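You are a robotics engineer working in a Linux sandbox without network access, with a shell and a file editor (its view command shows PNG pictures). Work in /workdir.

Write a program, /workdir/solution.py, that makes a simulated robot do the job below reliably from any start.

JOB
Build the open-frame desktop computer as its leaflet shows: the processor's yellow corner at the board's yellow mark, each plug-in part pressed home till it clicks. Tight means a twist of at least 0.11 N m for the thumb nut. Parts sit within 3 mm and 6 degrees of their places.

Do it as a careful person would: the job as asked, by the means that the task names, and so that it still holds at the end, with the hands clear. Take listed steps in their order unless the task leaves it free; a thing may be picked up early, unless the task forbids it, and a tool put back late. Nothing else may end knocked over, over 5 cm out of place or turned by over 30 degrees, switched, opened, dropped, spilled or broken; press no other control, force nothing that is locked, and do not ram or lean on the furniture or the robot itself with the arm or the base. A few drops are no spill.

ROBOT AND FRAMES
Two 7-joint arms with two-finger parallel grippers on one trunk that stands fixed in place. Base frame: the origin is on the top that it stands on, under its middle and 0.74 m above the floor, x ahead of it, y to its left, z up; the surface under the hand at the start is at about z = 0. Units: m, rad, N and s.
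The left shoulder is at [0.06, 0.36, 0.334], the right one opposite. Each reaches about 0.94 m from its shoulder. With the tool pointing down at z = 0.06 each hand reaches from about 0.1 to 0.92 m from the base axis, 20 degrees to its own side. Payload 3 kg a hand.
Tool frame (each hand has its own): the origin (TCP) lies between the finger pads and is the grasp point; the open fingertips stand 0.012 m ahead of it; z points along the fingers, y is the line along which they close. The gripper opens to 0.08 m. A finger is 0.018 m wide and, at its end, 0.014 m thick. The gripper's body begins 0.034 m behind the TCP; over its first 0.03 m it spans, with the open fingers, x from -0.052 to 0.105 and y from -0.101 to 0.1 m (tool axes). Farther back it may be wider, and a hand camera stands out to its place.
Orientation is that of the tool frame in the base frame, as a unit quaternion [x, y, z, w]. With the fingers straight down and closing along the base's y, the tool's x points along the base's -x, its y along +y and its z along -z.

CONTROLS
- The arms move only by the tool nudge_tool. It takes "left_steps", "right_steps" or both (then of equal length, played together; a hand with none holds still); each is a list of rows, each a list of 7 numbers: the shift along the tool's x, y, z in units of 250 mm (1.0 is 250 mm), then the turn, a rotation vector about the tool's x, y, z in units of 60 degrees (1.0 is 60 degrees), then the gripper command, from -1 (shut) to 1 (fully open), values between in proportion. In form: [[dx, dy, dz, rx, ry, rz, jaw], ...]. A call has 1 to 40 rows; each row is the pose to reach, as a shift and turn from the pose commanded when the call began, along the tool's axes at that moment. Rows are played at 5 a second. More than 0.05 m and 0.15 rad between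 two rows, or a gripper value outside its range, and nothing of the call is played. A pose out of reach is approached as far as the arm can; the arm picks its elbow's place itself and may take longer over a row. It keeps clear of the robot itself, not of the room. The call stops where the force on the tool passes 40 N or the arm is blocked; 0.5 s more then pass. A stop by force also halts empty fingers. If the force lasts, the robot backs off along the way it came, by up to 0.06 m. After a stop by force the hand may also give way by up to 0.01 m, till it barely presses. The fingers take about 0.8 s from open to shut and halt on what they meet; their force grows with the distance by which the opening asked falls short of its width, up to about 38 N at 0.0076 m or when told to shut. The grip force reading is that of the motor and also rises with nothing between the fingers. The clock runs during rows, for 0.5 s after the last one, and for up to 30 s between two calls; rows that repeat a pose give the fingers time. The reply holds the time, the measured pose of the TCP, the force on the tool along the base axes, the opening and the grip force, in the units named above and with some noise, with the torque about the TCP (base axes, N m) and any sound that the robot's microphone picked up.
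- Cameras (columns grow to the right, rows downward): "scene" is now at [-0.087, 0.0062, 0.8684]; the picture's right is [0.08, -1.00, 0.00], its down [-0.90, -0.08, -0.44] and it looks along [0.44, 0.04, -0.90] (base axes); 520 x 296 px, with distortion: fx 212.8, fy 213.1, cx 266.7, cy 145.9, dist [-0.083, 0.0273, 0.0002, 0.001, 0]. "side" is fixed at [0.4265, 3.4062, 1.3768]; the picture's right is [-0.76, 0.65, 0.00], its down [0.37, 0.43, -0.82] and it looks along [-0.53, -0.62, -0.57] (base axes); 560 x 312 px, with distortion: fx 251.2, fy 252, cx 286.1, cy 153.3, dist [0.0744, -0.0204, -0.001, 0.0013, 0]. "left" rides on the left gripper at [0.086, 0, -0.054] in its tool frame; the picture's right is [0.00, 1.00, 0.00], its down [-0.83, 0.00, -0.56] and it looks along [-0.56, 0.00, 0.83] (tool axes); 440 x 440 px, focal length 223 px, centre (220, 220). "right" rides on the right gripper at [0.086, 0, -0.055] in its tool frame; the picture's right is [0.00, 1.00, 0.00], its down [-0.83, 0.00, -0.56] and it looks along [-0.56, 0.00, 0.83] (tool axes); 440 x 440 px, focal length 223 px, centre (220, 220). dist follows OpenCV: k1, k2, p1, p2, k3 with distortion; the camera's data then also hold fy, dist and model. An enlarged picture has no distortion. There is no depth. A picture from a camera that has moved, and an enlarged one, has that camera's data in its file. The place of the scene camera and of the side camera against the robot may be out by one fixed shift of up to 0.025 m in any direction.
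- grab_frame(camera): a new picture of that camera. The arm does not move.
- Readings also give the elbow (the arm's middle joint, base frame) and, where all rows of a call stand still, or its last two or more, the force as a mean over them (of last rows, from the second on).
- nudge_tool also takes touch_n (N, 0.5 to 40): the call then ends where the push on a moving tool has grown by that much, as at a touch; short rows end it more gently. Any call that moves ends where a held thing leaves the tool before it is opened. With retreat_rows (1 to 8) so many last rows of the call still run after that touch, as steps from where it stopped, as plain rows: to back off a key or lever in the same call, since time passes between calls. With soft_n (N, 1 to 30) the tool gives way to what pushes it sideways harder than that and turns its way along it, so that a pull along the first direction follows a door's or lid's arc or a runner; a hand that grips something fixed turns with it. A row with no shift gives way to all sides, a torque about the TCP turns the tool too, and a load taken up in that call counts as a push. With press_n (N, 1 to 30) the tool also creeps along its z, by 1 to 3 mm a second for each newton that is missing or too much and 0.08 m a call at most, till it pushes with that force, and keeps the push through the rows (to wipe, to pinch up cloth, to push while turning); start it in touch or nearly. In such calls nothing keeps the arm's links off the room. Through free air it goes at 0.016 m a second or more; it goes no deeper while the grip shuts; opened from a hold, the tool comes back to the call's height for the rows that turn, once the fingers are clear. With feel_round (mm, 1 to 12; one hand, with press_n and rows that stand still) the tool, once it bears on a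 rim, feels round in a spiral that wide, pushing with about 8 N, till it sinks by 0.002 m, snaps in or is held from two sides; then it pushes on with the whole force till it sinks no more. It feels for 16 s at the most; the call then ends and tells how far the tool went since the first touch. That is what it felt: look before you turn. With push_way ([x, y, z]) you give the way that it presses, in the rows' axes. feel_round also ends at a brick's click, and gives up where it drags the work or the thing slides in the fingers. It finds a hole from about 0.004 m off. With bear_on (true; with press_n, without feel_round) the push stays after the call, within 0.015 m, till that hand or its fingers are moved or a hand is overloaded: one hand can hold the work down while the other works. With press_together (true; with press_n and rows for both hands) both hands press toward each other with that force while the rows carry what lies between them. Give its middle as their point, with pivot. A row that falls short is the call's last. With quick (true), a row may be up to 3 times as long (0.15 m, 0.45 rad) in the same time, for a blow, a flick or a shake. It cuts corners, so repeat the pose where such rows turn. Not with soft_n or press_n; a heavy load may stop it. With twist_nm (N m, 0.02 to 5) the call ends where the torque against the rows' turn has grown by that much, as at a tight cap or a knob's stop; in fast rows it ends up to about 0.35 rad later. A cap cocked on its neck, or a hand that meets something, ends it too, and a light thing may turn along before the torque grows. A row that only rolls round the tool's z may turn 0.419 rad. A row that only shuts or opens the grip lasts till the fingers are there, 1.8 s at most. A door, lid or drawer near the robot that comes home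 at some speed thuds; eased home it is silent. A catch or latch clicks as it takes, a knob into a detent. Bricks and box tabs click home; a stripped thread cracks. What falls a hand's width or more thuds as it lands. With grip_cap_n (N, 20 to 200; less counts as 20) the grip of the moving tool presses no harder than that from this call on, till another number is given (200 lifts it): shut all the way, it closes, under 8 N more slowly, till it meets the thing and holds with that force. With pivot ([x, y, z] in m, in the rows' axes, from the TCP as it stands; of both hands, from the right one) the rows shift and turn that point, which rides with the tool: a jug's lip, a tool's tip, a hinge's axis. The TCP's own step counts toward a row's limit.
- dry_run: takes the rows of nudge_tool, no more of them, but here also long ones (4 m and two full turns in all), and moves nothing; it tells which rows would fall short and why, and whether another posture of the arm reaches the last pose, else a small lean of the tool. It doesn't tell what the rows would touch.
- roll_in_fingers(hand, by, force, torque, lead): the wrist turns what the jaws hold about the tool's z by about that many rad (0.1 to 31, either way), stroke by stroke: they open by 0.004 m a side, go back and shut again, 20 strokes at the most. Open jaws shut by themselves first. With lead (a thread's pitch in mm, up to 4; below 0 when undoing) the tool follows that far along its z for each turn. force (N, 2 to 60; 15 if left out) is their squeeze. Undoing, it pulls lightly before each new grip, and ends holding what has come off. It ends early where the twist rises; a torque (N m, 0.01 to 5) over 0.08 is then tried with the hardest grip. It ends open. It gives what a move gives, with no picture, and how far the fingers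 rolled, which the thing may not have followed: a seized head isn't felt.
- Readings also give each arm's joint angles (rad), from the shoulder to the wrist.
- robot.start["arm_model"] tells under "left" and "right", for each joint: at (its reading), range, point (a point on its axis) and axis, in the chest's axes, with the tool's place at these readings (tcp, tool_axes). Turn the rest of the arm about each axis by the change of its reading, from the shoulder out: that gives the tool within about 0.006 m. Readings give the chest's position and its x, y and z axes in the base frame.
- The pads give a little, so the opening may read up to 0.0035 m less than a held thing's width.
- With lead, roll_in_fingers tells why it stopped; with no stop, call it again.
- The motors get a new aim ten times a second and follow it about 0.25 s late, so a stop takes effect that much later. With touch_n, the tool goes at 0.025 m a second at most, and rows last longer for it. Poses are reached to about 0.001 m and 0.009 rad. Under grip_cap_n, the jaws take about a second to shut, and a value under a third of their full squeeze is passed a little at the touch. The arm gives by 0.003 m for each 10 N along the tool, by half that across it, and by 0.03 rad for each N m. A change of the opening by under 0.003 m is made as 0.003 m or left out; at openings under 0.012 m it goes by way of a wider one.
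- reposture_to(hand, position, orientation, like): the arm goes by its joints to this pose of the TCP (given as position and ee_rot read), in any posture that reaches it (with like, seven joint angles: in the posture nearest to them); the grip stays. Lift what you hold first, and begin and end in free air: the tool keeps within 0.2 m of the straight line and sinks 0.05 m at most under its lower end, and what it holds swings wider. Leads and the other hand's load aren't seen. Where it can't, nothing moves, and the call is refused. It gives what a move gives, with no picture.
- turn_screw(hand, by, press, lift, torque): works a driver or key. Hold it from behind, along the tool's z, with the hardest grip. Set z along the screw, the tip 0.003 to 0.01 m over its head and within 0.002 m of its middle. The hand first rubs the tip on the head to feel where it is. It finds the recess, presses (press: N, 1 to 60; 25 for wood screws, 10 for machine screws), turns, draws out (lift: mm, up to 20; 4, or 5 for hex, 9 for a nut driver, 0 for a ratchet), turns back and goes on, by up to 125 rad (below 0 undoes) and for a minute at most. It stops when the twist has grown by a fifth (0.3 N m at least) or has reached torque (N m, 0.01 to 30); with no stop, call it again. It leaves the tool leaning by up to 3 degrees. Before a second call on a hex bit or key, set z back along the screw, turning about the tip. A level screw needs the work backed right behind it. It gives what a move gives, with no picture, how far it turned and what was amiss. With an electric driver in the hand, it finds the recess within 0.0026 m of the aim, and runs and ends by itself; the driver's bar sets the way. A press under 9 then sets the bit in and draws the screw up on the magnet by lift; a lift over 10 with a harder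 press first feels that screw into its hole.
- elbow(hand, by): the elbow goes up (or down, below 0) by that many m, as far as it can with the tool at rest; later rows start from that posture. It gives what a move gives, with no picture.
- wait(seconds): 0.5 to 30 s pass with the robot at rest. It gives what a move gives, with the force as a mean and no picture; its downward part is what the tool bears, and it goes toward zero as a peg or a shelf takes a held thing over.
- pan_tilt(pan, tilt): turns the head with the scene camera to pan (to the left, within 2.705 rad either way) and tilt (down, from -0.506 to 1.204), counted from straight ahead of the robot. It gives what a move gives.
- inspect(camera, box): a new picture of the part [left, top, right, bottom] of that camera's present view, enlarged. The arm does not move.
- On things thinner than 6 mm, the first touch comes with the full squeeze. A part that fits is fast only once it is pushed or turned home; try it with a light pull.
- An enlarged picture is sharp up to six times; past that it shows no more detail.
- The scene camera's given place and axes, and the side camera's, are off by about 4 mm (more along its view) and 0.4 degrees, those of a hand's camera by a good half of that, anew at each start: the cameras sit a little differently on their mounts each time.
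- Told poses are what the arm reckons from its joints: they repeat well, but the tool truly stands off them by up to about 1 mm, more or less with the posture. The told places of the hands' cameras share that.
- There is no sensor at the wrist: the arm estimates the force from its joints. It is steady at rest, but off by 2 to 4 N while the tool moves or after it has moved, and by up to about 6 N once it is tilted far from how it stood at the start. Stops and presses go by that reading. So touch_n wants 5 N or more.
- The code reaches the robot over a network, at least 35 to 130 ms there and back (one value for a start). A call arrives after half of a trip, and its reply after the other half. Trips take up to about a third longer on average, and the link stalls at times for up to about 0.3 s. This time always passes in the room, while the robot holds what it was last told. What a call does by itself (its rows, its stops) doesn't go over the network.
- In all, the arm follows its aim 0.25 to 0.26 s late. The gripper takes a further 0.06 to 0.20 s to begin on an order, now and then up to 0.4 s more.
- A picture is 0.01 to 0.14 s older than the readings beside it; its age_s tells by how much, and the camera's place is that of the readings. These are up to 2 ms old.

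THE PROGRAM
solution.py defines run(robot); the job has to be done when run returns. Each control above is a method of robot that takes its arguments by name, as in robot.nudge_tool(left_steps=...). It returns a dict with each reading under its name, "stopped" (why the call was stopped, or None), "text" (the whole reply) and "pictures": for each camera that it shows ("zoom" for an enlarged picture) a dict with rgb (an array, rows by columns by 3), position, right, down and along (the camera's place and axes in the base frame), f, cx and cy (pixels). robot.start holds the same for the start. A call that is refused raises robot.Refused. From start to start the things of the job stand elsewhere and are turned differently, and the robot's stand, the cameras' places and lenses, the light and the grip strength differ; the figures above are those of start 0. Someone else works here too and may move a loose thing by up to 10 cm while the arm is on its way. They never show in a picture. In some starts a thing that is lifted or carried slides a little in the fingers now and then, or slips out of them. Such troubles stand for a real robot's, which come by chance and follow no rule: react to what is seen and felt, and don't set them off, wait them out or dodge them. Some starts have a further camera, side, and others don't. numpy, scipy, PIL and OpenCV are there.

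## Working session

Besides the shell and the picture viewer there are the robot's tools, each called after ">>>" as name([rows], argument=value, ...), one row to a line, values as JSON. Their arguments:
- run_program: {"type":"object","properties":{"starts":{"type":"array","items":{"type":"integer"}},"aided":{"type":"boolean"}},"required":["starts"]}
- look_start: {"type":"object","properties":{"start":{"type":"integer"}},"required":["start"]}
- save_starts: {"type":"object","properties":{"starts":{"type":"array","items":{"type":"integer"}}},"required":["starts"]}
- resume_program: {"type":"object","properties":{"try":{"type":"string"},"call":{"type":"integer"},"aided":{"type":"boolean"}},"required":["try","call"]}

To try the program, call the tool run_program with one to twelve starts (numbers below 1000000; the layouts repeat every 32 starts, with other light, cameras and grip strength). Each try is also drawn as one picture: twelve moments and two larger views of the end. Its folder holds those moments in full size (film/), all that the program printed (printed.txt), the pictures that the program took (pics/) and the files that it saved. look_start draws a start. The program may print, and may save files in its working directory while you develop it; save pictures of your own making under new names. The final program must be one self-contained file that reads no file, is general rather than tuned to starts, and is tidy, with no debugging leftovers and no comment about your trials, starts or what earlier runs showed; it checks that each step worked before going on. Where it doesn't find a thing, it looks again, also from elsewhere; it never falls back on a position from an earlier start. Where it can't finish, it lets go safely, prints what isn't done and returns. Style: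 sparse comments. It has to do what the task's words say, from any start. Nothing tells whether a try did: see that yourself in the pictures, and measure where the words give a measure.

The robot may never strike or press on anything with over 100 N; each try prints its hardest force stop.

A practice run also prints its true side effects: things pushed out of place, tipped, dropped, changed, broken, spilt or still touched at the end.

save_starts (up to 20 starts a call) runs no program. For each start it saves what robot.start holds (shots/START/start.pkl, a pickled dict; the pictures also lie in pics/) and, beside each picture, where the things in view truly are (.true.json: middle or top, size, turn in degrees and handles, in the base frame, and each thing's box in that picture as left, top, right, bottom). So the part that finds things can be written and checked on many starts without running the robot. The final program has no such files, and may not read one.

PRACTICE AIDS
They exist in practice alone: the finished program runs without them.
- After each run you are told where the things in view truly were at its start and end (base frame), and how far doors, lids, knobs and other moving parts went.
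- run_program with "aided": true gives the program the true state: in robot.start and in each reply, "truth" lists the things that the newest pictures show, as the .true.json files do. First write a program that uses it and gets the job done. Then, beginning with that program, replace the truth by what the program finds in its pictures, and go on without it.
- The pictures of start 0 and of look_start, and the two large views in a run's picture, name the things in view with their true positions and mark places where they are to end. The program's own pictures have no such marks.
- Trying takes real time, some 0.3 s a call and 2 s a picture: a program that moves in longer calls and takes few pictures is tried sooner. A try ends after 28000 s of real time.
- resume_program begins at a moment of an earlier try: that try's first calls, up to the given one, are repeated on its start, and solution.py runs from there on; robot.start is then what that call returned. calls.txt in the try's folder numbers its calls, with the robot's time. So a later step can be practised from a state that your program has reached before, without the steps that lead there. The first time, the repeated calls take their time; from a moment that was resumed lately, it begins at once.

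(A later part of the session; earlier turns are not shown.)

```bash
cd /workdir; cat dev/p0_base.py dev/p1_fit.py
```

```text
"""Builds the open-frame desktop computer. Lengths are in mm, angles in degrees unless named otherwise."""
import contextlib
import functools
import itertools

import cv2
import numpy as np
from scipy.ndimage import median_filter, percentile_filter
from scipy.spatial import ConvexHull
from scipy.spatial.transform import Rotation

norm = np.linalg.norm


class Trouble(Exception):
    pass


class Lost(Exception):
    """The part at hand is not where it was thought to be."""


# ---------------------------------------------------------------- poses

def pose(x=0.0, y=0.0, z=0.0, rx=0.0, ry=0.0, rz=0.0):
    T = np.eye(4)
    T[:3, :3] = Rotation.from_euler('xyz', [rx, ry, rz], degrees=True).as_matrix()
    T[:3, 3] = x, y, z
    return T


def twist(v):
    T = np.eye(4)
    T[:3, :3] = Rotation.from_rotvec(v[3:], degrees=True).as_matrix()
    T[:3, 3] = v[:3]
    return T


def untwist(T):
    return np.r_[T[:3, 3], Rotation.from_matrix(T[:3, :3]).as_rotvec(degrees=True)]


def inv(T):
    S = np.eye(4)
    S[:3, :3] = T[:3, :3].T
    S[:3, 3] = -T[:3, :3].T @ T[:3, 3]
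    return S


def rigid(T):
    return twist(untwist(T))


def apply(T, P):
    return np.asarray(P, float) @ T[:3, :3].T + T[:3, 3]


def shifted(T, x=0.0, y=0.0, z=0.0):
    return pose(x, y, z) @ T


def turned(T, about, **angles):
    return pose(*about, **angles) @ pose(*-np.asarray(about)) @ T


def yaw_of(T):
    return np.degrees(np.arctan2(T[1, 0], T[0, 0]))


def unit(v):
    return v / np.maximum(norm(v, axis=-1, keepdims=True), 1e-9)


def gap(A, B):
    d = untwist(inv(A) @ B)
    return norm(d[:3]), norm(d[3:])


def near(A, B, shift, turn):
    return bool((np.array(gap(A, B)) < (shift, turn)).all())


# ---------------------------------------------------------------- shapes and their fit to pictures

def features(rgb):
    c = np.log(np.asarray(rgb, np.float32) + 12)
    r, g, b = c[..., 0], c[..., 1], c[..., 2]
    return np.stack([0.3 * r + 0.5 * g + 0.2 * b, r - g, 0.5 * (r + g) - b], -1)


# Tones as `features` gives them: brightness, red against green, yellow against blue.
PAINT = dict(
    any=None, table=(4.78, 0.02, 0.06), frame=(3.97, 0, -0.05), stripe=(4.75, 0.58, 0.68), pcb=(4.25, -0.38, 0.08),
    gold=(4.7, 0.22, 0.7), cream=(5.15, 0.03, 0.13), black=(4.0, 0, 0.02), steel=(5.0, 0.03, 0.08),
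    red=(4.15, 1.3, 0.8), teal=(4.2, -1.15, -0.48), orange=(4.9, 0.62, 0.87), purple=(4.4, 0.7, -0.5),
    yellow=(5.1, 0.25, 1.15), rack=(4.75, 0.32, 0.61), white=(5.38, 0.03, 0.09), blue=(4.1, -0.35, -0.6),
    green=(4.6, -0.8, 0.25), fins=(4.8, 0.03, 0.08), mouth=None, finger=None)
PAINTS = list(PAINT)
TONES = np.array([c or (0, 0, 0) for c in PAINT.values()])
KNOWN = np.array([c is not None for c in PAINT.values()])
TELLING = KNOWN & np.array([p != 'steel' for p in PAINTS])
TABLE, GOLD, FINS = (PAINTS.index(p) for p in ('table', 'gold', 'fins'))
PALE = np.array([p in ('cream', 'white') for p in PAINTS])
HALO = 1.0  # pixels by which blur may swell or shrink an outline


class Solid:
    """A convex body. Edges blunter than `crease` degrees count only where they are its outline."""

    def __init__(self, points, paint, crease=40.0, weight=1.0):
        self.points = np.asarray(points, float)
        self.paint, self.crease, self.weight = paint, crease, weight
        hull = ConvexHull(self.points)
        planes = hull.equations
        self.planes = planes[np.unique(planes.round(5), axis=0, return_index=True)[1]]
        self.edges = []
        for i, (corners, others) in enumerate(zip(hull.simplices, hull.neighbors)):
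            for k, j in enumerate(others):
                if j > i and planes[i, :3] @ planes[j, :3] < 0.99999:
                    self.edges.append((*self.points[np.delete(corners, k)], planes[i, :3], planes[j, :3]))

    def moved(self, T):
        return Solid(apply(T, self.points), self.paint, self.crease, self.weight)


def box(x0, x1, y0, y1, z0, z1, paint, bevel=0.0, **more):
    corners = np.array(list(itertools.product((x0, x1), (y0, y1), (z0, z1))), float)
    if not bevel:
        return Solid(corners, paint, **more)
    inward = np.sign(corners.mean(0) - corners) * bevel
    return Solid(np.vstack([corners + inward * m for m in 1 - np.eye(3)]), paint, crease=80.0, **more)


def prism(outline, z0, z1, paint, **more):
    return Solid([(x, y, z) for x, y in outline for z in (z0, z1)], paint, **more)


def circle(x, y, r, n=24):
    a = np.arange(n) * 2 * np.pi / n
    return np.c_[x + r * np.cos(a), y + r * np.sin(a)]


def lathe(x, y, profile, paint, n=24, **more):
    return Solid([(*p, z) for r, z in profile for p in circle(x, y, r, n)], paint, **more)


def disc(x, y, r, z, paint, n=24, **more):
    return prism(circle(x, y, r, n), z - 0.02, z, paint, **more)


def rounded(x0, x1, y0, y1, r):
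    return np.vstack([circle(x, y, r, 16) for x in (x0 + r, x1 - r) for y in (y0 + r, y1 - r)])


class Shape:
    def __init__(self, solids, step=2.0):
        self.solids = list(solids)
        self.planes = np.vstack([s.planes for s in self.solids])
        self.first = np.cumsum([0] + [len(s.planes) for s in self.solids])
        self.paint = np.array([PAINTS.index(s.paint) for s in self.solids])
        self.middles = np.array([s.points.mean(0) for s in self.solids])
        self.radii = np.array([norm(s.points - m, axis=1).max() for s, m in zip(self.solids, self.middles)])
        self.points = np.vstack([s.points for s in self.solids])
        self.middle, self.half = (self.points.min(0) + self.points.max(0)) / 2, np.ptp(self.points, axis=0) / 2
        self.radius = norm(self.points - self.middle, axis=1).max()
        rows = []
        for i, s in enumerate(self.solids):
            for a, b, n1, n2 in s.edges:
                length = norm(b - a)
                if length > 0.25 and s.weight:
                    n = max(1, round(length / step))
                    sharp = n1 @ n2 < np.cos(np.radians(s.crease))
                    share = s.weight * min(1.0, 1.5 * length / n / step)
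                    rows += [np.r_[a + (b - a) * (k + 0.5) / n, (b - a) / length, n1, n2, sharp, share, i]
                             for k in range(n)]
        self.samples = np.array(rows).reshape(-1, 15)
        self.edges = self.samples[:, :3].T.copy()

    def distance(self, P):
        """A lower bound on each point's distance; below zero inside."""
        heights = self.planes[:, :3] @ P.T + self.planes[:, 3:]
        if len(P) < 60:
            return np.maximum.reduceat(heights, self.first[:-1]).min(0)
        return np.min([heights[a:b].max(0) for a, b in zip(self.first, self.first[1:])], 0)

    def cast(self, eye, rays):
        """Distance, paint and face normal of the first hit of each unit ray."""
        far = np.full(len(rays), np.inf)
        paint, normal = np.zeros(len(rays), int), np.zeros((len(rays), 3))
        to = self.middles - eye
        passing = (to * to).sum(1) - (rays @ to.T) ** 2 < self.radii ** 2
        for i in np.flatnonzero(passing.any(0)):
            ids = np.flatnonzero(passing[:, i])
            planes = self.planes[self.first[i]:self.first[i + 1]]
            slope = rays[ids] @ planes[:, :3].T
            t = -(planes[:, :3] @ eye + planes[:, 3]) / np.where(np.abs(slope) < 1e-9, 1e-9, slope)
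            entry = np.where(slope < -1e-9, t, -np.inf)
            face, enter = entry.argmax(1), entry.max(1)
            hit = (enter < np.where(slope >= -1e-9, t, np.inf).min(1)) & (enter > 0) & (enter < far[ids])
            far[ids[hit]], paint[ids[hit]], normal[ids[hit]] = enter[hit], self.paint[i], planes[face[hit], :3]
        return far, paint, normal


class View:
    """A picture with its camera's pose T, and the (shape, pose) pairs known to stand in it."""

    def __init__(self, picture, T, others=()):
        self.rgb = np.ascontiguousarray(picture['rgb'], np.uint8)
        self.f, self.c = picture['f'], np.array([picture['cx'], picture['cy']]) - 0.5
        self.T, self.others, self.moving, self.close = T, list(others), {}, False
        self.size = np.array(self.rgb.shape[1::-1])
        self.blurred = {}

    def tones(self, blur):
        if blur not in self.blurred:
            self.blurred[blur] = features(cv2.GaussianBlur(self.rgb.astype(np.float32), (0, 0), blur))
        return self.blurred[blur]

    def project(self, P):
        Q = apply(inv(self.T), P)
        return Q[..., :2] / np.maximum(Q[..., 2:], 1.0) * self.f + self.c

    def rays(self, uv):
        xy = (np.asarray(uv, float) - self.c) / self.f
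        return unit(np.concatenate([xy, np.ones_like(xy[..., :1])], -1) @ self.T[:3, :3].T)

    def on_level(self, uv, z):
        rays = self.rays(uv)
        return self.T[:3, 3] + rays * ((z - self.T[2, 3]) / np.minimum(rays[..., 2:], -1e-3))

    def inside(self, uv, margin=2.0):
        return ((uv >= margin) & (uv <= self.size - 1 - margin)).all(-1)

    def sample(self, uv, blur=0.8):
        flat = uv.reshape(-1, 2).astype(np.float32)
        grid = np.vstack([flat, np.zeros((256 - len(flat) % 256, 2), np.float32)]).reshape(-1, 256, 2)
        out = cv2.remap(self.tones(blur), grid, None, cv2.INTER_LINEAR, borderMode=cv2.BORDER_REPLICATE)
        return out.reshape(-1, 3)[:len(flat)].reshape(*uv.shape[:-1], 3)

    def cast(self, uv, things):
        rays = self.rays(uv)
        far, paint = np.full(len(rays), np.inf), np.zeros(len(rays), int)
        normal, which = np.zeros((len(rays), 3)), np.full(len(rays), -1)
        for i, (shape, T) in enumerate(things):
            d, p, n = shape.cast(apply(inv(T), self.T[:3, 3]), rays @ T[:3, :3])
            hit = d < far
            far[hit], paint[hit], normal[hit], which[hit] = d[hit], p[hit], n[hit] @ T[:3, :3].T, i
        return far, paint, normal, which


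class Outline:
    """The edges that a shape at pose T shows in a view, with the change of tone expected across each."""

    def __init__(self, shape, T, view, ground='any', most=900):
        s = shape.samples
        sight = apply(inv(T), view.T[:3, 3]) - s[:, :3]
        a, b = (s[:, 6:9] * sight).sum(1) > 0, (s[:, 9:12] * sight).sum(1) > 0
        keep = ((a != b) | (a & b & (s[:, 12] > 0))) & view.inside(view.project(apply(T, s[:, :3])), 4)
        s = s[keep]
        if len(s) > most:
            s = s[np.random.default_rng(0).choice(len(s), most, replace=False)]
        P = apply(T, s[:, :3])
        uv = view.project(P)
        along = view.project(apply(T, s[:, :3] + s[:, 3:6])) - uv
        across = unit(along) @ np.array([[0.0, 1.0], [-1.0, 0.0]])
        far = norm(P - view.T[:3, 3], axis=1)
        aside = np.maximum(0.8, 0.15 * view.f / far)[:, None] * across
        things = [(shape, T)] + view.others
        (d1, p1, n1, w1), (d2, p2, n2, w2) = (view.cast(uv + k * aside, things) for k in (-1, 1))
        slack = 1.0 + 4 * far / view.f
        own = ((w1 == 0) & (d1 < far + 3 * slack)) | ((w2 == 0) & (d2 < far + 3 * slack))
        seen = own & (view.cast(uv, things)[0] > far - 0.6) & (np.minimum(d1, d2) > far - 3 * slack)
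        p1, p2 = (np.where(w < 0, PAINTS.index(ground), p) for p, w in ((p1, w1), (p2, w2)))
        flush = (p1 == p2) & ((n1 * n2).sum(1) > 0.9)
        keep = seen & ~flush & (norm(along, axis=1) > 0.3 * view.f / far)
        change = (TONES[p2] - TONES[p1]) * (KNOWN[p1] & KNOWN[p2])[:, None]
        change[:, 0] *= (PALE[p1] | PALE[p2]) & (np.abs(change[:, 0]) > 0.7)
        self.view, self.points, self.uv, self.across = view, s[keep, :3], uv[keep], across[keep]
        self.change = (unit(change) * (norm(change, axis=1) > 0.3)[:, None])[keep]
        self.glare = ((p2 == GOLD) * 1.0 - (p1 == GOLD))[keep, None]
        self.weight = (s[:, 13] * np.where(p1 == p2, 0.35, 1.0))[keep]
        if view.close and keep.any():
            evened = self.weight / ((self.across @ self.across.T) ** 8 @ self.weight + 6) ** 0.7
            self.weight = evened * self.weight.sum() / evened.sum()
        self.scale = (view.f / far)[keep]
        self.outward = ((w1 == 0) * 1.0 - (w2 == 0))[keep]
        self.samples = s[keep]  #dbg

    def strength(self, step):
        """How well changes of tone `step` (samples, places, 3) pass for these edges."""
        size = norm(step, axis=-1)
        agree = (step * self.change[:, None]).sum(-1) / (size + 1e-6)
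        agree = np.where(self.glare * step[..., 0] > 0.8 * size, np.maximum(agree, 0.3), agree)
        signed = self.change.any(1)[:, None]
        return size * np.where(signed, np.clip(0.45 + agree, 0, 1), 1.0)

    def profile(self, reach, stride):
        k = np.arange(-reach - 1, reach + 2) * stride
        tones = self.view.sample(self.uv[:, None] + k[:, None] * self.across[:, None], round(0.7 * stride, 1))
        return self.strength(tones[:, 2:] - tones[:, :-2])

    def slopes(self, T, axes):
        """Pixels that each edge moves across itself per mm or degree of a twist in the frame `axes`."""
        P = apply(inv(axes) @ T, self.points)
        return np.stack([((self.view.project(apply(axes @ twist(0.05 * e), P)) - self.uv) * self.across).sum(1)
                         for e in np.eye(6)], 1) / 0.05


def soft(strength):
    return strength ** 2 / (strength ** 2 + 0.12 ** 2)


def peaks(outline, reach, stride):
    r = outline.profile(reach + 1, stride)
    left, mid, right = r[:, :-2], r[:, 1:-1], r[:, 2:]
    k = np.arange(-reach, reach + 1)
    value = np.where((mid >= left) & (mid > right), mid / (mid + 0.25) * np.exp(-(k / reach) ** 2), 0)
    i, j = np.arange(len(r)), value.argmax(1)
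    a, b, c = left[i, j], mid[i, j], right[i, j]
    return (k[j] + 0.5 * (c - a) / np.maximum(2 * b - a - c, 1e-6)) * stride, soft(b) * (value[i, j] > 0)


class Fit:
    def __init__(self, T, score, count):
        self.T, self.score = T, score * count / (count + 4)


def refine(shape, T, views, free, ground='any', frame=None, reach=(1.5, 0.8, 0.5, 0.4)):
    """Least-squares fit of the edges. `free`: how far the pose may be off along the six axes of `frame`."""
    free = np.maximum(np.r_[free, HALO], 1e-4)
    local = pose(*shape.middle) if frame is None else inv(T) @ frame
    total, score, count = np.zeros(7), 0.0, 0.0
    for span in reach:
        outlines = [o for o in (Outline(shape, T, v, ground) for v in views) if len(o.uv) > 3]
        if not outlines:
            return Fit(T, 0.0, 0.0)
        axes, rows = T @ local, []
        for o in outlines:
            scale = span * np.median(o.scale)
            pixels = max(2.0, scale)
            stride = max(1.0, round(pixels / 6))
            offset, found = peaks(o, int(np.ceil(pixels / stride)), stride)
            trust = np.full(len(o.uv), min(1.0, 100 / o.weight.sum()) / (0.4 * max(1.0, scale)) ** 2)
            rows.append(np.c_[o.slopes(T, axes), o.outward, offset, found, o.weight, trust, np.full(len(o.uv), pixels)])
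        rows = np.vstack(rows)
        J, (offset, found, weight, trust, pixels) = rows[:, :7], rows[:, 7:].T
        step = np.zeros(7)
        for width in (1.0, 0.6, 0.4, 0.3, 0.3):
            w = trust * weight * found / (1 + ((offset - J @ step) / (width * pixels)) ** 2) ** 2
            step = np.linalg.solve(J.T * w @ J + np.diag(free ** -2.0), J.T * w @ offset - total / free ** 2)
        T, total[:6] = rigid(axes @ twist(step[:6]) @ inv(local)), total[:6] + step[:6]
        good = found * np.exp(-((offset - J @ step) / (0.6 * pixels)) ** 2)
        score, count = (weight * good).sum() / weight.sum(), weight.sum()
    return Fit(T, score, count)


def scan(shape, T, views, shifts, ground='any', grain=1.0, most=300):
    """Scores the shape at pose T moved by each of `shifts`; `grain` is their spacing."""
    total, count = np.zeros(len(shifts)), 8.0
    for view in views:
        o = Outline(shape, T, view, ground, most)
        if len(o.uv) < 4:
            continue
        stride = max(1.0, round(0.6 * grain * np.median(o.scale)))
        uv = view.project(apply(T, o.points)[:, None] + shifts)
        a, b = (view.sample(uv + k * stride * o.across[:, None], round(0.7 * stride, 1)) for k in (-1, 1))
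        total += o.weight @ (soft(0.6 * o.strength(b - a)) * view.inside(uv))
        count += o.weight.sum()
    return total / count


def off_colour(shape, T, views):
    """How far the hues on the shape's faces are from their paints."""
    errors = []
    for view in views:
        corners = view.project(apply(T, shape.points))
        uv = np.random.default_rng(0).uniform(corners.min(0), corners.max(0), (2500, 2))
        uv = uv[view.inside(uv)]
        _, paint, _, which = view.cast(uv, [(shape, T)] + view.others)
        for p in np.unique(paint[(which == 0) & KNOWN[paint]]):
            seen = uv[(which == 0) & (paint == p)]
            if len(seen) > 10:
                errors.append(norm(np.median(view.sample(seen), 0)[1:] - TONES[p, 1:]))
    return np.mean(errors or [1.0])


def grid(spans, grain):
    return np.array(list(itertools.product(*(np.arange(-round(s / grain), round(s / grain) + 1) * grain
                                             for s in spans))))


def search(shape, guesses, views, shifts, free, ground='any', grain=1.0, frame=None, tries=3):
    """Tries each guess at each shift and refines the best few."""
    ranked = []
    for T in guesses:
        scores = scan(shape, T, views, shifts, ground, grain)
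        for _ in range(max(1, tries // len(guesses))):
            best = shifts[scores.argmax()]
            ranked.append((scores.max(), shifted(T, *best)))
            scores[norm(shifts[:, :2] - best[:2], axis=1) < 1.5 * grain] = 0
    ranked.sort(key=lambda pair: -pair[0])
    reach = tuple(r for r in (4.0, 2.5) if r < 1.6 * grain) + (1.5, 0.8, 0.5, 0.4)
    fits = [refine(shape, T, views, free, ground, frame, reach) for score, T in ranked[:tries]
            if score >= ranked[0][0] - abs(ranked[0][0]) / 2]
    return max(fits, key=lambda fit: fit.score)
```

```bash
cd /workdir; sed -n 310,530p dev/p7_job.py
```

```text
        if not near(tool, planned, 20, 14):
            return False
        if not self.come_near(arm, tool @ pose(z=-back)):
            self.bench.refused.append((arm, tool))
            return False
        if not self.locate(thing, views + [arm.frame_on(thing.points, 8)], 3):
            if offered:
                return False
            raise Lost
        tool = thing.T @ grip.T
        log('room', room_for(tool, opening, self.bench.standing(thing)))  #dbg
        if offered and between(arm.other.grip, grip) < -1:
            return False
        return near(tool, planned, 20, 14) and room_for(tool, opening, self.bench.standing(thing)) > -0.3

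    def grasp(self, arm, thing, grip, opening):
        arm.open_to(max(opening, 50))
        if self.viewpoint(arm, thing.T @ grip.T, grip.depth + 18):
            if not self.examine(arm, thing, grip, opening):
                return False
            tool = thing.T @ grip.T
            arm.open_to(opening)
            arm.move(tool @ pose(z=-grip.depth - 6), tool, step=4, touch_n=7)
            if near(arm.T, tool, np.clip(0.3 * grip.depth, 1.5, 3.5), 2):
                self.ease(arm)
                arm.open_to(0)
                log('width', arm.width, 'for', grip.width, 'N', arm.squeeze, untwist(inv(tool) @ arm.T)[:3])  #dbg
                if (-0.6 * grip.width if grip.rough else -3.5) < arm.width - grip.width < 1.5:
                    self.attach(arm, thing, grip)
                    return True
                if arm.width < 0.7 and thing.on is not arm.other:
                    self.bench.refused.append((arm, tool))
                    arm.open_to(opening)
                    arm.move(arm.aim @ pose(z=-grip.depth - 18), step=8)
                    raise Lost
                arm.open_to(opening)
            log('MISSED', untwist(inv(tool) @ arm.T))  #dbg
            arm.move(arm.aim @ pose(z=-grip.depth - 18), step=8)
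        self.bench.refused.append((arm, thing.T @ grip.T))
        return False

    def attach(self, arm, thing, grip):
        """The pads centre the part and square it."""
        off = untwist(inv(arm.T) @ thing.T @ grip.T) * (1, 0, 1, 0, thing.part.radius > 15, 0)
        thing.origin, arm.attitude = (thing.origin, arm.home) if thing.on is arm.other else (thing.T, arm.aim)
        thing.local, thing.on = twist(off) @ inv(grip.T), arm
        if grip.rough:
            thing.local = shifted(thing.local, y=-apply(thing.local, thing.part.body.mean(1))[1])

    def hand_over(self, giver, seat):
        thing, taker = giver.held, giver.other
        seconds = Planner(self.bench, thing).seconds(seat, taker)
        for attempt in range(4):
            cost, grip = min(((cost + tightness(between(giver.grip, second) + 0.7), second)
                              for cost, second in seconds),
                             key=lambda pair: pair[0], default=(np.inf, None))
            taker.park()
            before, meetings = thing.local, self.meetings(giver, grip) if np.isfinite(cost) else []
            if not meetings:
                break
            T, q = meetings[attempt % len(meetings)]
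            if not giver.go(T @ inv(before), q):
                continue
            self.regard(giver)
            steady = near(before, thing.local, 15, 10) and between(giver.grip, grip) > -0.7
            if steady and self.grasp(taker, thing, grip, grip.width + 10):
                giver.open_to(loosened(giver.width + 2))
                giver.move(giver.aim @ pose(z=-40), step=8)
                giver.glide(giver.aim @ pose(z=-70))
                giver.park()
                self.regard(taker)
                return taker
        taker.park()
        self.put_down(giver)

    def meetings(self, giver, grip):
        """Poses of the held part at which the other hand can take it, with the giver's joint angles."""
        thing, taker = giver.held, giver.other
        turns = Rotation.random(4000, random_state=0).as_matrix()
        liking = sum(turns @ G[:3, 2] @ unit(np.array([0.3, -np.sign(arm.home[1, 3]), -1]))
                     for arm, G in ((giver, inv(thing.local)), (taker, grip.T)))
        options = []
        for k, i in enumerate(np.argsort(-liking)[:240:8]):
            T = pose(380 + 60 * (k % 2), 0, 220 + 60 * (k % 3))
            T[:3, :3] = turns[i]
            T = T @ pose(*-thing.part.shape.middle)
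            cost, q = giver.posture(T @ inv(thing.local), giver.space(taker.q), True, False)
            if q is not None:
                options.append((cost + taker.posture(T @ grip.T, taker.space(q, False), False, False)[0], T, q))
        options.sort(key=lambda option: option[0])
        log('meetings', np.array([o[0] for o in options]))  #dbg
        return [(T, q) for cost, T, q in options[:3] if np.isfinite(cost)]

    def put_down(self, arm, away=None):
        """Lays the held part on a free patch of the bench, to be found anew; if it can, as it was picked up."""
        thing, bench = arm.held, self.bench
        log('PUT DOWN', thing.part.name)  #dbg
        bench.use(arm)
        spots = np.r_[300.0, 0, 10] + grid((260, 500, 0), 20)
        free = np.min([box_distance(spots, *b) for b in bench.boxes() + bench.room]
                      + [ball_distance(spots, STAND) - 100], 0)
        stretch = np.maximum(0, np.abs(norm(spots[:, None, :2] - SHOULDERS, axis=-1) - 490) - 150).sum(1)
        liking = np.minimum(free - thing.part.radius, 70) - norm(spots[:, :2] - arm.T[:2, 3], axis=1) / 20 - stretch / 6
        if away:
            liking += np.minimum(0, norm(spots - away.middle, axis=1) - thing.part.radius - 130)
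        for attitude in arm.attitude, arm.home:
            tools = (self.laying(arm, attitude, spot) for spot in spots[np.argsort(-liking)[:120:4]])
            for tool in itertools.islice((tool for tool in tools if tool is not None), 4):
                self.lay(arm, tool)
        self.lay(arm, thing.origin @ arm.grip.T, 12)
        raise Trouble(f'no place to lay the {thing.part.name} down')

    def lay(self, arm, tool, wider=30):
        """Lowers the held part till it touches and lets it go; returns only if the hand can't get there."""
        thing = arm.held
        if arm.go(shifted(tool, z=70)):
            arm.move(shifted(tool, z=20), step=8, touch_n=10)
            arm.move(shifted(tool, z=-12), step=3, touch_n=6)
            arm.open_to(arm.width + wider)
            thing.put(thing.T, None)
            arm.move(shifted(arm.aim, z=50), step=10)
            raise Lost

    def laying(self, arm, attitude, spot):
        """The tool's best pose for laying the held part on that spot."""
        thing, options, opening = arm.held, [], min(80, arm.width + 30)
        planner, shape = Planner(self.bench, thing), thing.part.shape
        for turn in range(0, 360, 30):
            tool = pose(rz=turn) @ attitude
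            tool[:3, 3] = spot * (1, 1, 0) - tool[:3, :3] @ apply(thing.local, shape.middle)
            tool[2, 3] -= apply(tool @ thing.local, shape.points)[:, 2].min()
            room = min(room_for(shifted(tool, z=8), opening, planner.things),
                       clearance(shape, tool @ thing.local, planner.things))
            options.append((tightness(room - 4), None, tool))
        cost, _, tool = planner.easiest(arm, options)
        return tool if cost < 7 else None

    # ---- setting

    def align(self, arm, seat, doubtful):
        """Brings the held part over its seat; gives the height at which the hand has to let go."""
        thing, base, sure = arm.held, seat.base, doubtful and seat.base.part is FRAME
        if sure:
            self.bench.find_base(base)
        for _ in range(4):
            planner = Planner(self.bench, thing, 2.0)
            cost, rise, tool = planner.easiest(arm, planner.endings(arm.grip, seat))
            if tool is None or planner.refusals(arm, tool) and cost > planner.least(seat, arm.other) + 2:
                break
            seat.local = inv(base.T) @ tool @ thing.local
            points, before = apply(seat.T, thing.part.shape.points), thing.local
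            if not self.viewpoint(arm, tool, seat.mouth + 24):
                self.bench.refused.append((arm, tool))
                continue
            views = [arm.frame_on(points, 45)]
            if not self.find_seat(seat, views, not sure):
                sure = True
                self.bench.find_base(base)
                continue
            self.regard(arm)
            if not self.come_near(arm, self.tool_at(arm, seat, seat.mouth + 16)):
                self.bench.refused.append((arm, tool))
                continue
            self.find_seat(seat, views + [arm.frame_on(points, 45)])
            if thing.part in (SPACER, NUT) and not self.find_stud(arm, seat) and not sure:
                sure = True
                self.bench.find_base(base)
                continue
            self.regard(arm)
            if doubtful or thing.part in (MEMORY, CARD):
                self.side_look(arm, seat)
            if near(before, thing.local, 5, 3):
                log('rise', rise, 'depth', self.depth(arm))  #dbg
                return rise
        self.put_down(arm)

    def find_seat(self, seat, views, wary=False):
        """Corrects the pose of the seat's base; tells whether it is about where it was. The bare frame shows too little
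        from close by to be followed far."""
        base, place = seat.base, seat.T[:3, 3]
        self.bench.dress(views, base)

        def best(angles, reach, grain):
            guesses = [turned(base.T, place, rz=angle) for angle in angles]
            return search(base.part.shape, guesses, views, grid((reach, reach, 0), grain), (3, 3, 1, 0, 0, 1),
                          'table', grain, pose(*place))

        fit = best([0], 6, 1.5)
        wide = best(range(-8, 9, 2), 24, 2) if wary or base.part is BOARD else fit
        log('base', fit.score, (fit.T @ seat.local - seat.T)[:3, 3], show(fit.T)[[0, 1, 2, 5]], *(['wide', wide.score, (wide.T @ seat.local - seat.T)[:3, 3]] * int(wide.score > fit.score + 0.03)))  #dbg
        if wide.score > fit.score + 0.03:
            if base.part is FRAME and not near(fit.T @ seat.local, wide.T @ seat.local, 3, 2):
                return False
            fit = wide
        dump('base', self.robot, views, base.part.shape, base.T, fit.T)  #dbg
        if fit.score > 0.29:
            base.put(fit.T, base.on)
        return fit.score > 0.29

    def side_look(self, arm, seat):
        """The other hand looks from the side how the held part stands over its seat."""
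        other, thing, base, space, options = arm.other, arm.held, seat.base, arm.other.space(), []
        target = apply(seat.T, (0, 0, seat.mouth + 15))
        stances = (290, 170), (250, 130), (360, 220)
        for side, aside, (far, high) in itertools.product((90, -90), (0, -25, 25), stances):
            heading = yaw_of(arm.T) + side + aside
            tool = hand_down(*apply(pose(*target, rz=heading), (far - 86, 0, high - 54)), heading + 180, -8)
            cost, q = other.posture(tool, space, True, False)
            options.append((cost + abs(aside) / 25, tool, q))
        cost, tool, q = min(options, key=lambda option: option[0])
        log('side look', cost, show(tool))  #dbg
        if q is None or not other.go(tool, q):
            return
        other.open_to(80)
        views = self.bench.dress([other.frame_on(np.vstack([thing.points, target - (0, 0, 30)]), 30)], base)
        fit = search(base.part.shape, [base.T], views, grid((4, 4, 0), 1), (2, 2, 1, 0, 0, 0.5),
                     'table', 1, pose(*target))
        dump('sideb', self.robot, views, base.part.shape, base.T, fit.T)  #dbg
        log('  base', fit.score, (fit.T @ seat.local - seat.T)[:3, 3])  #dbg
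        if fit.score > 0.25:
            views[0].T = base.T @ inv(fit.T) @ views[0].T
```

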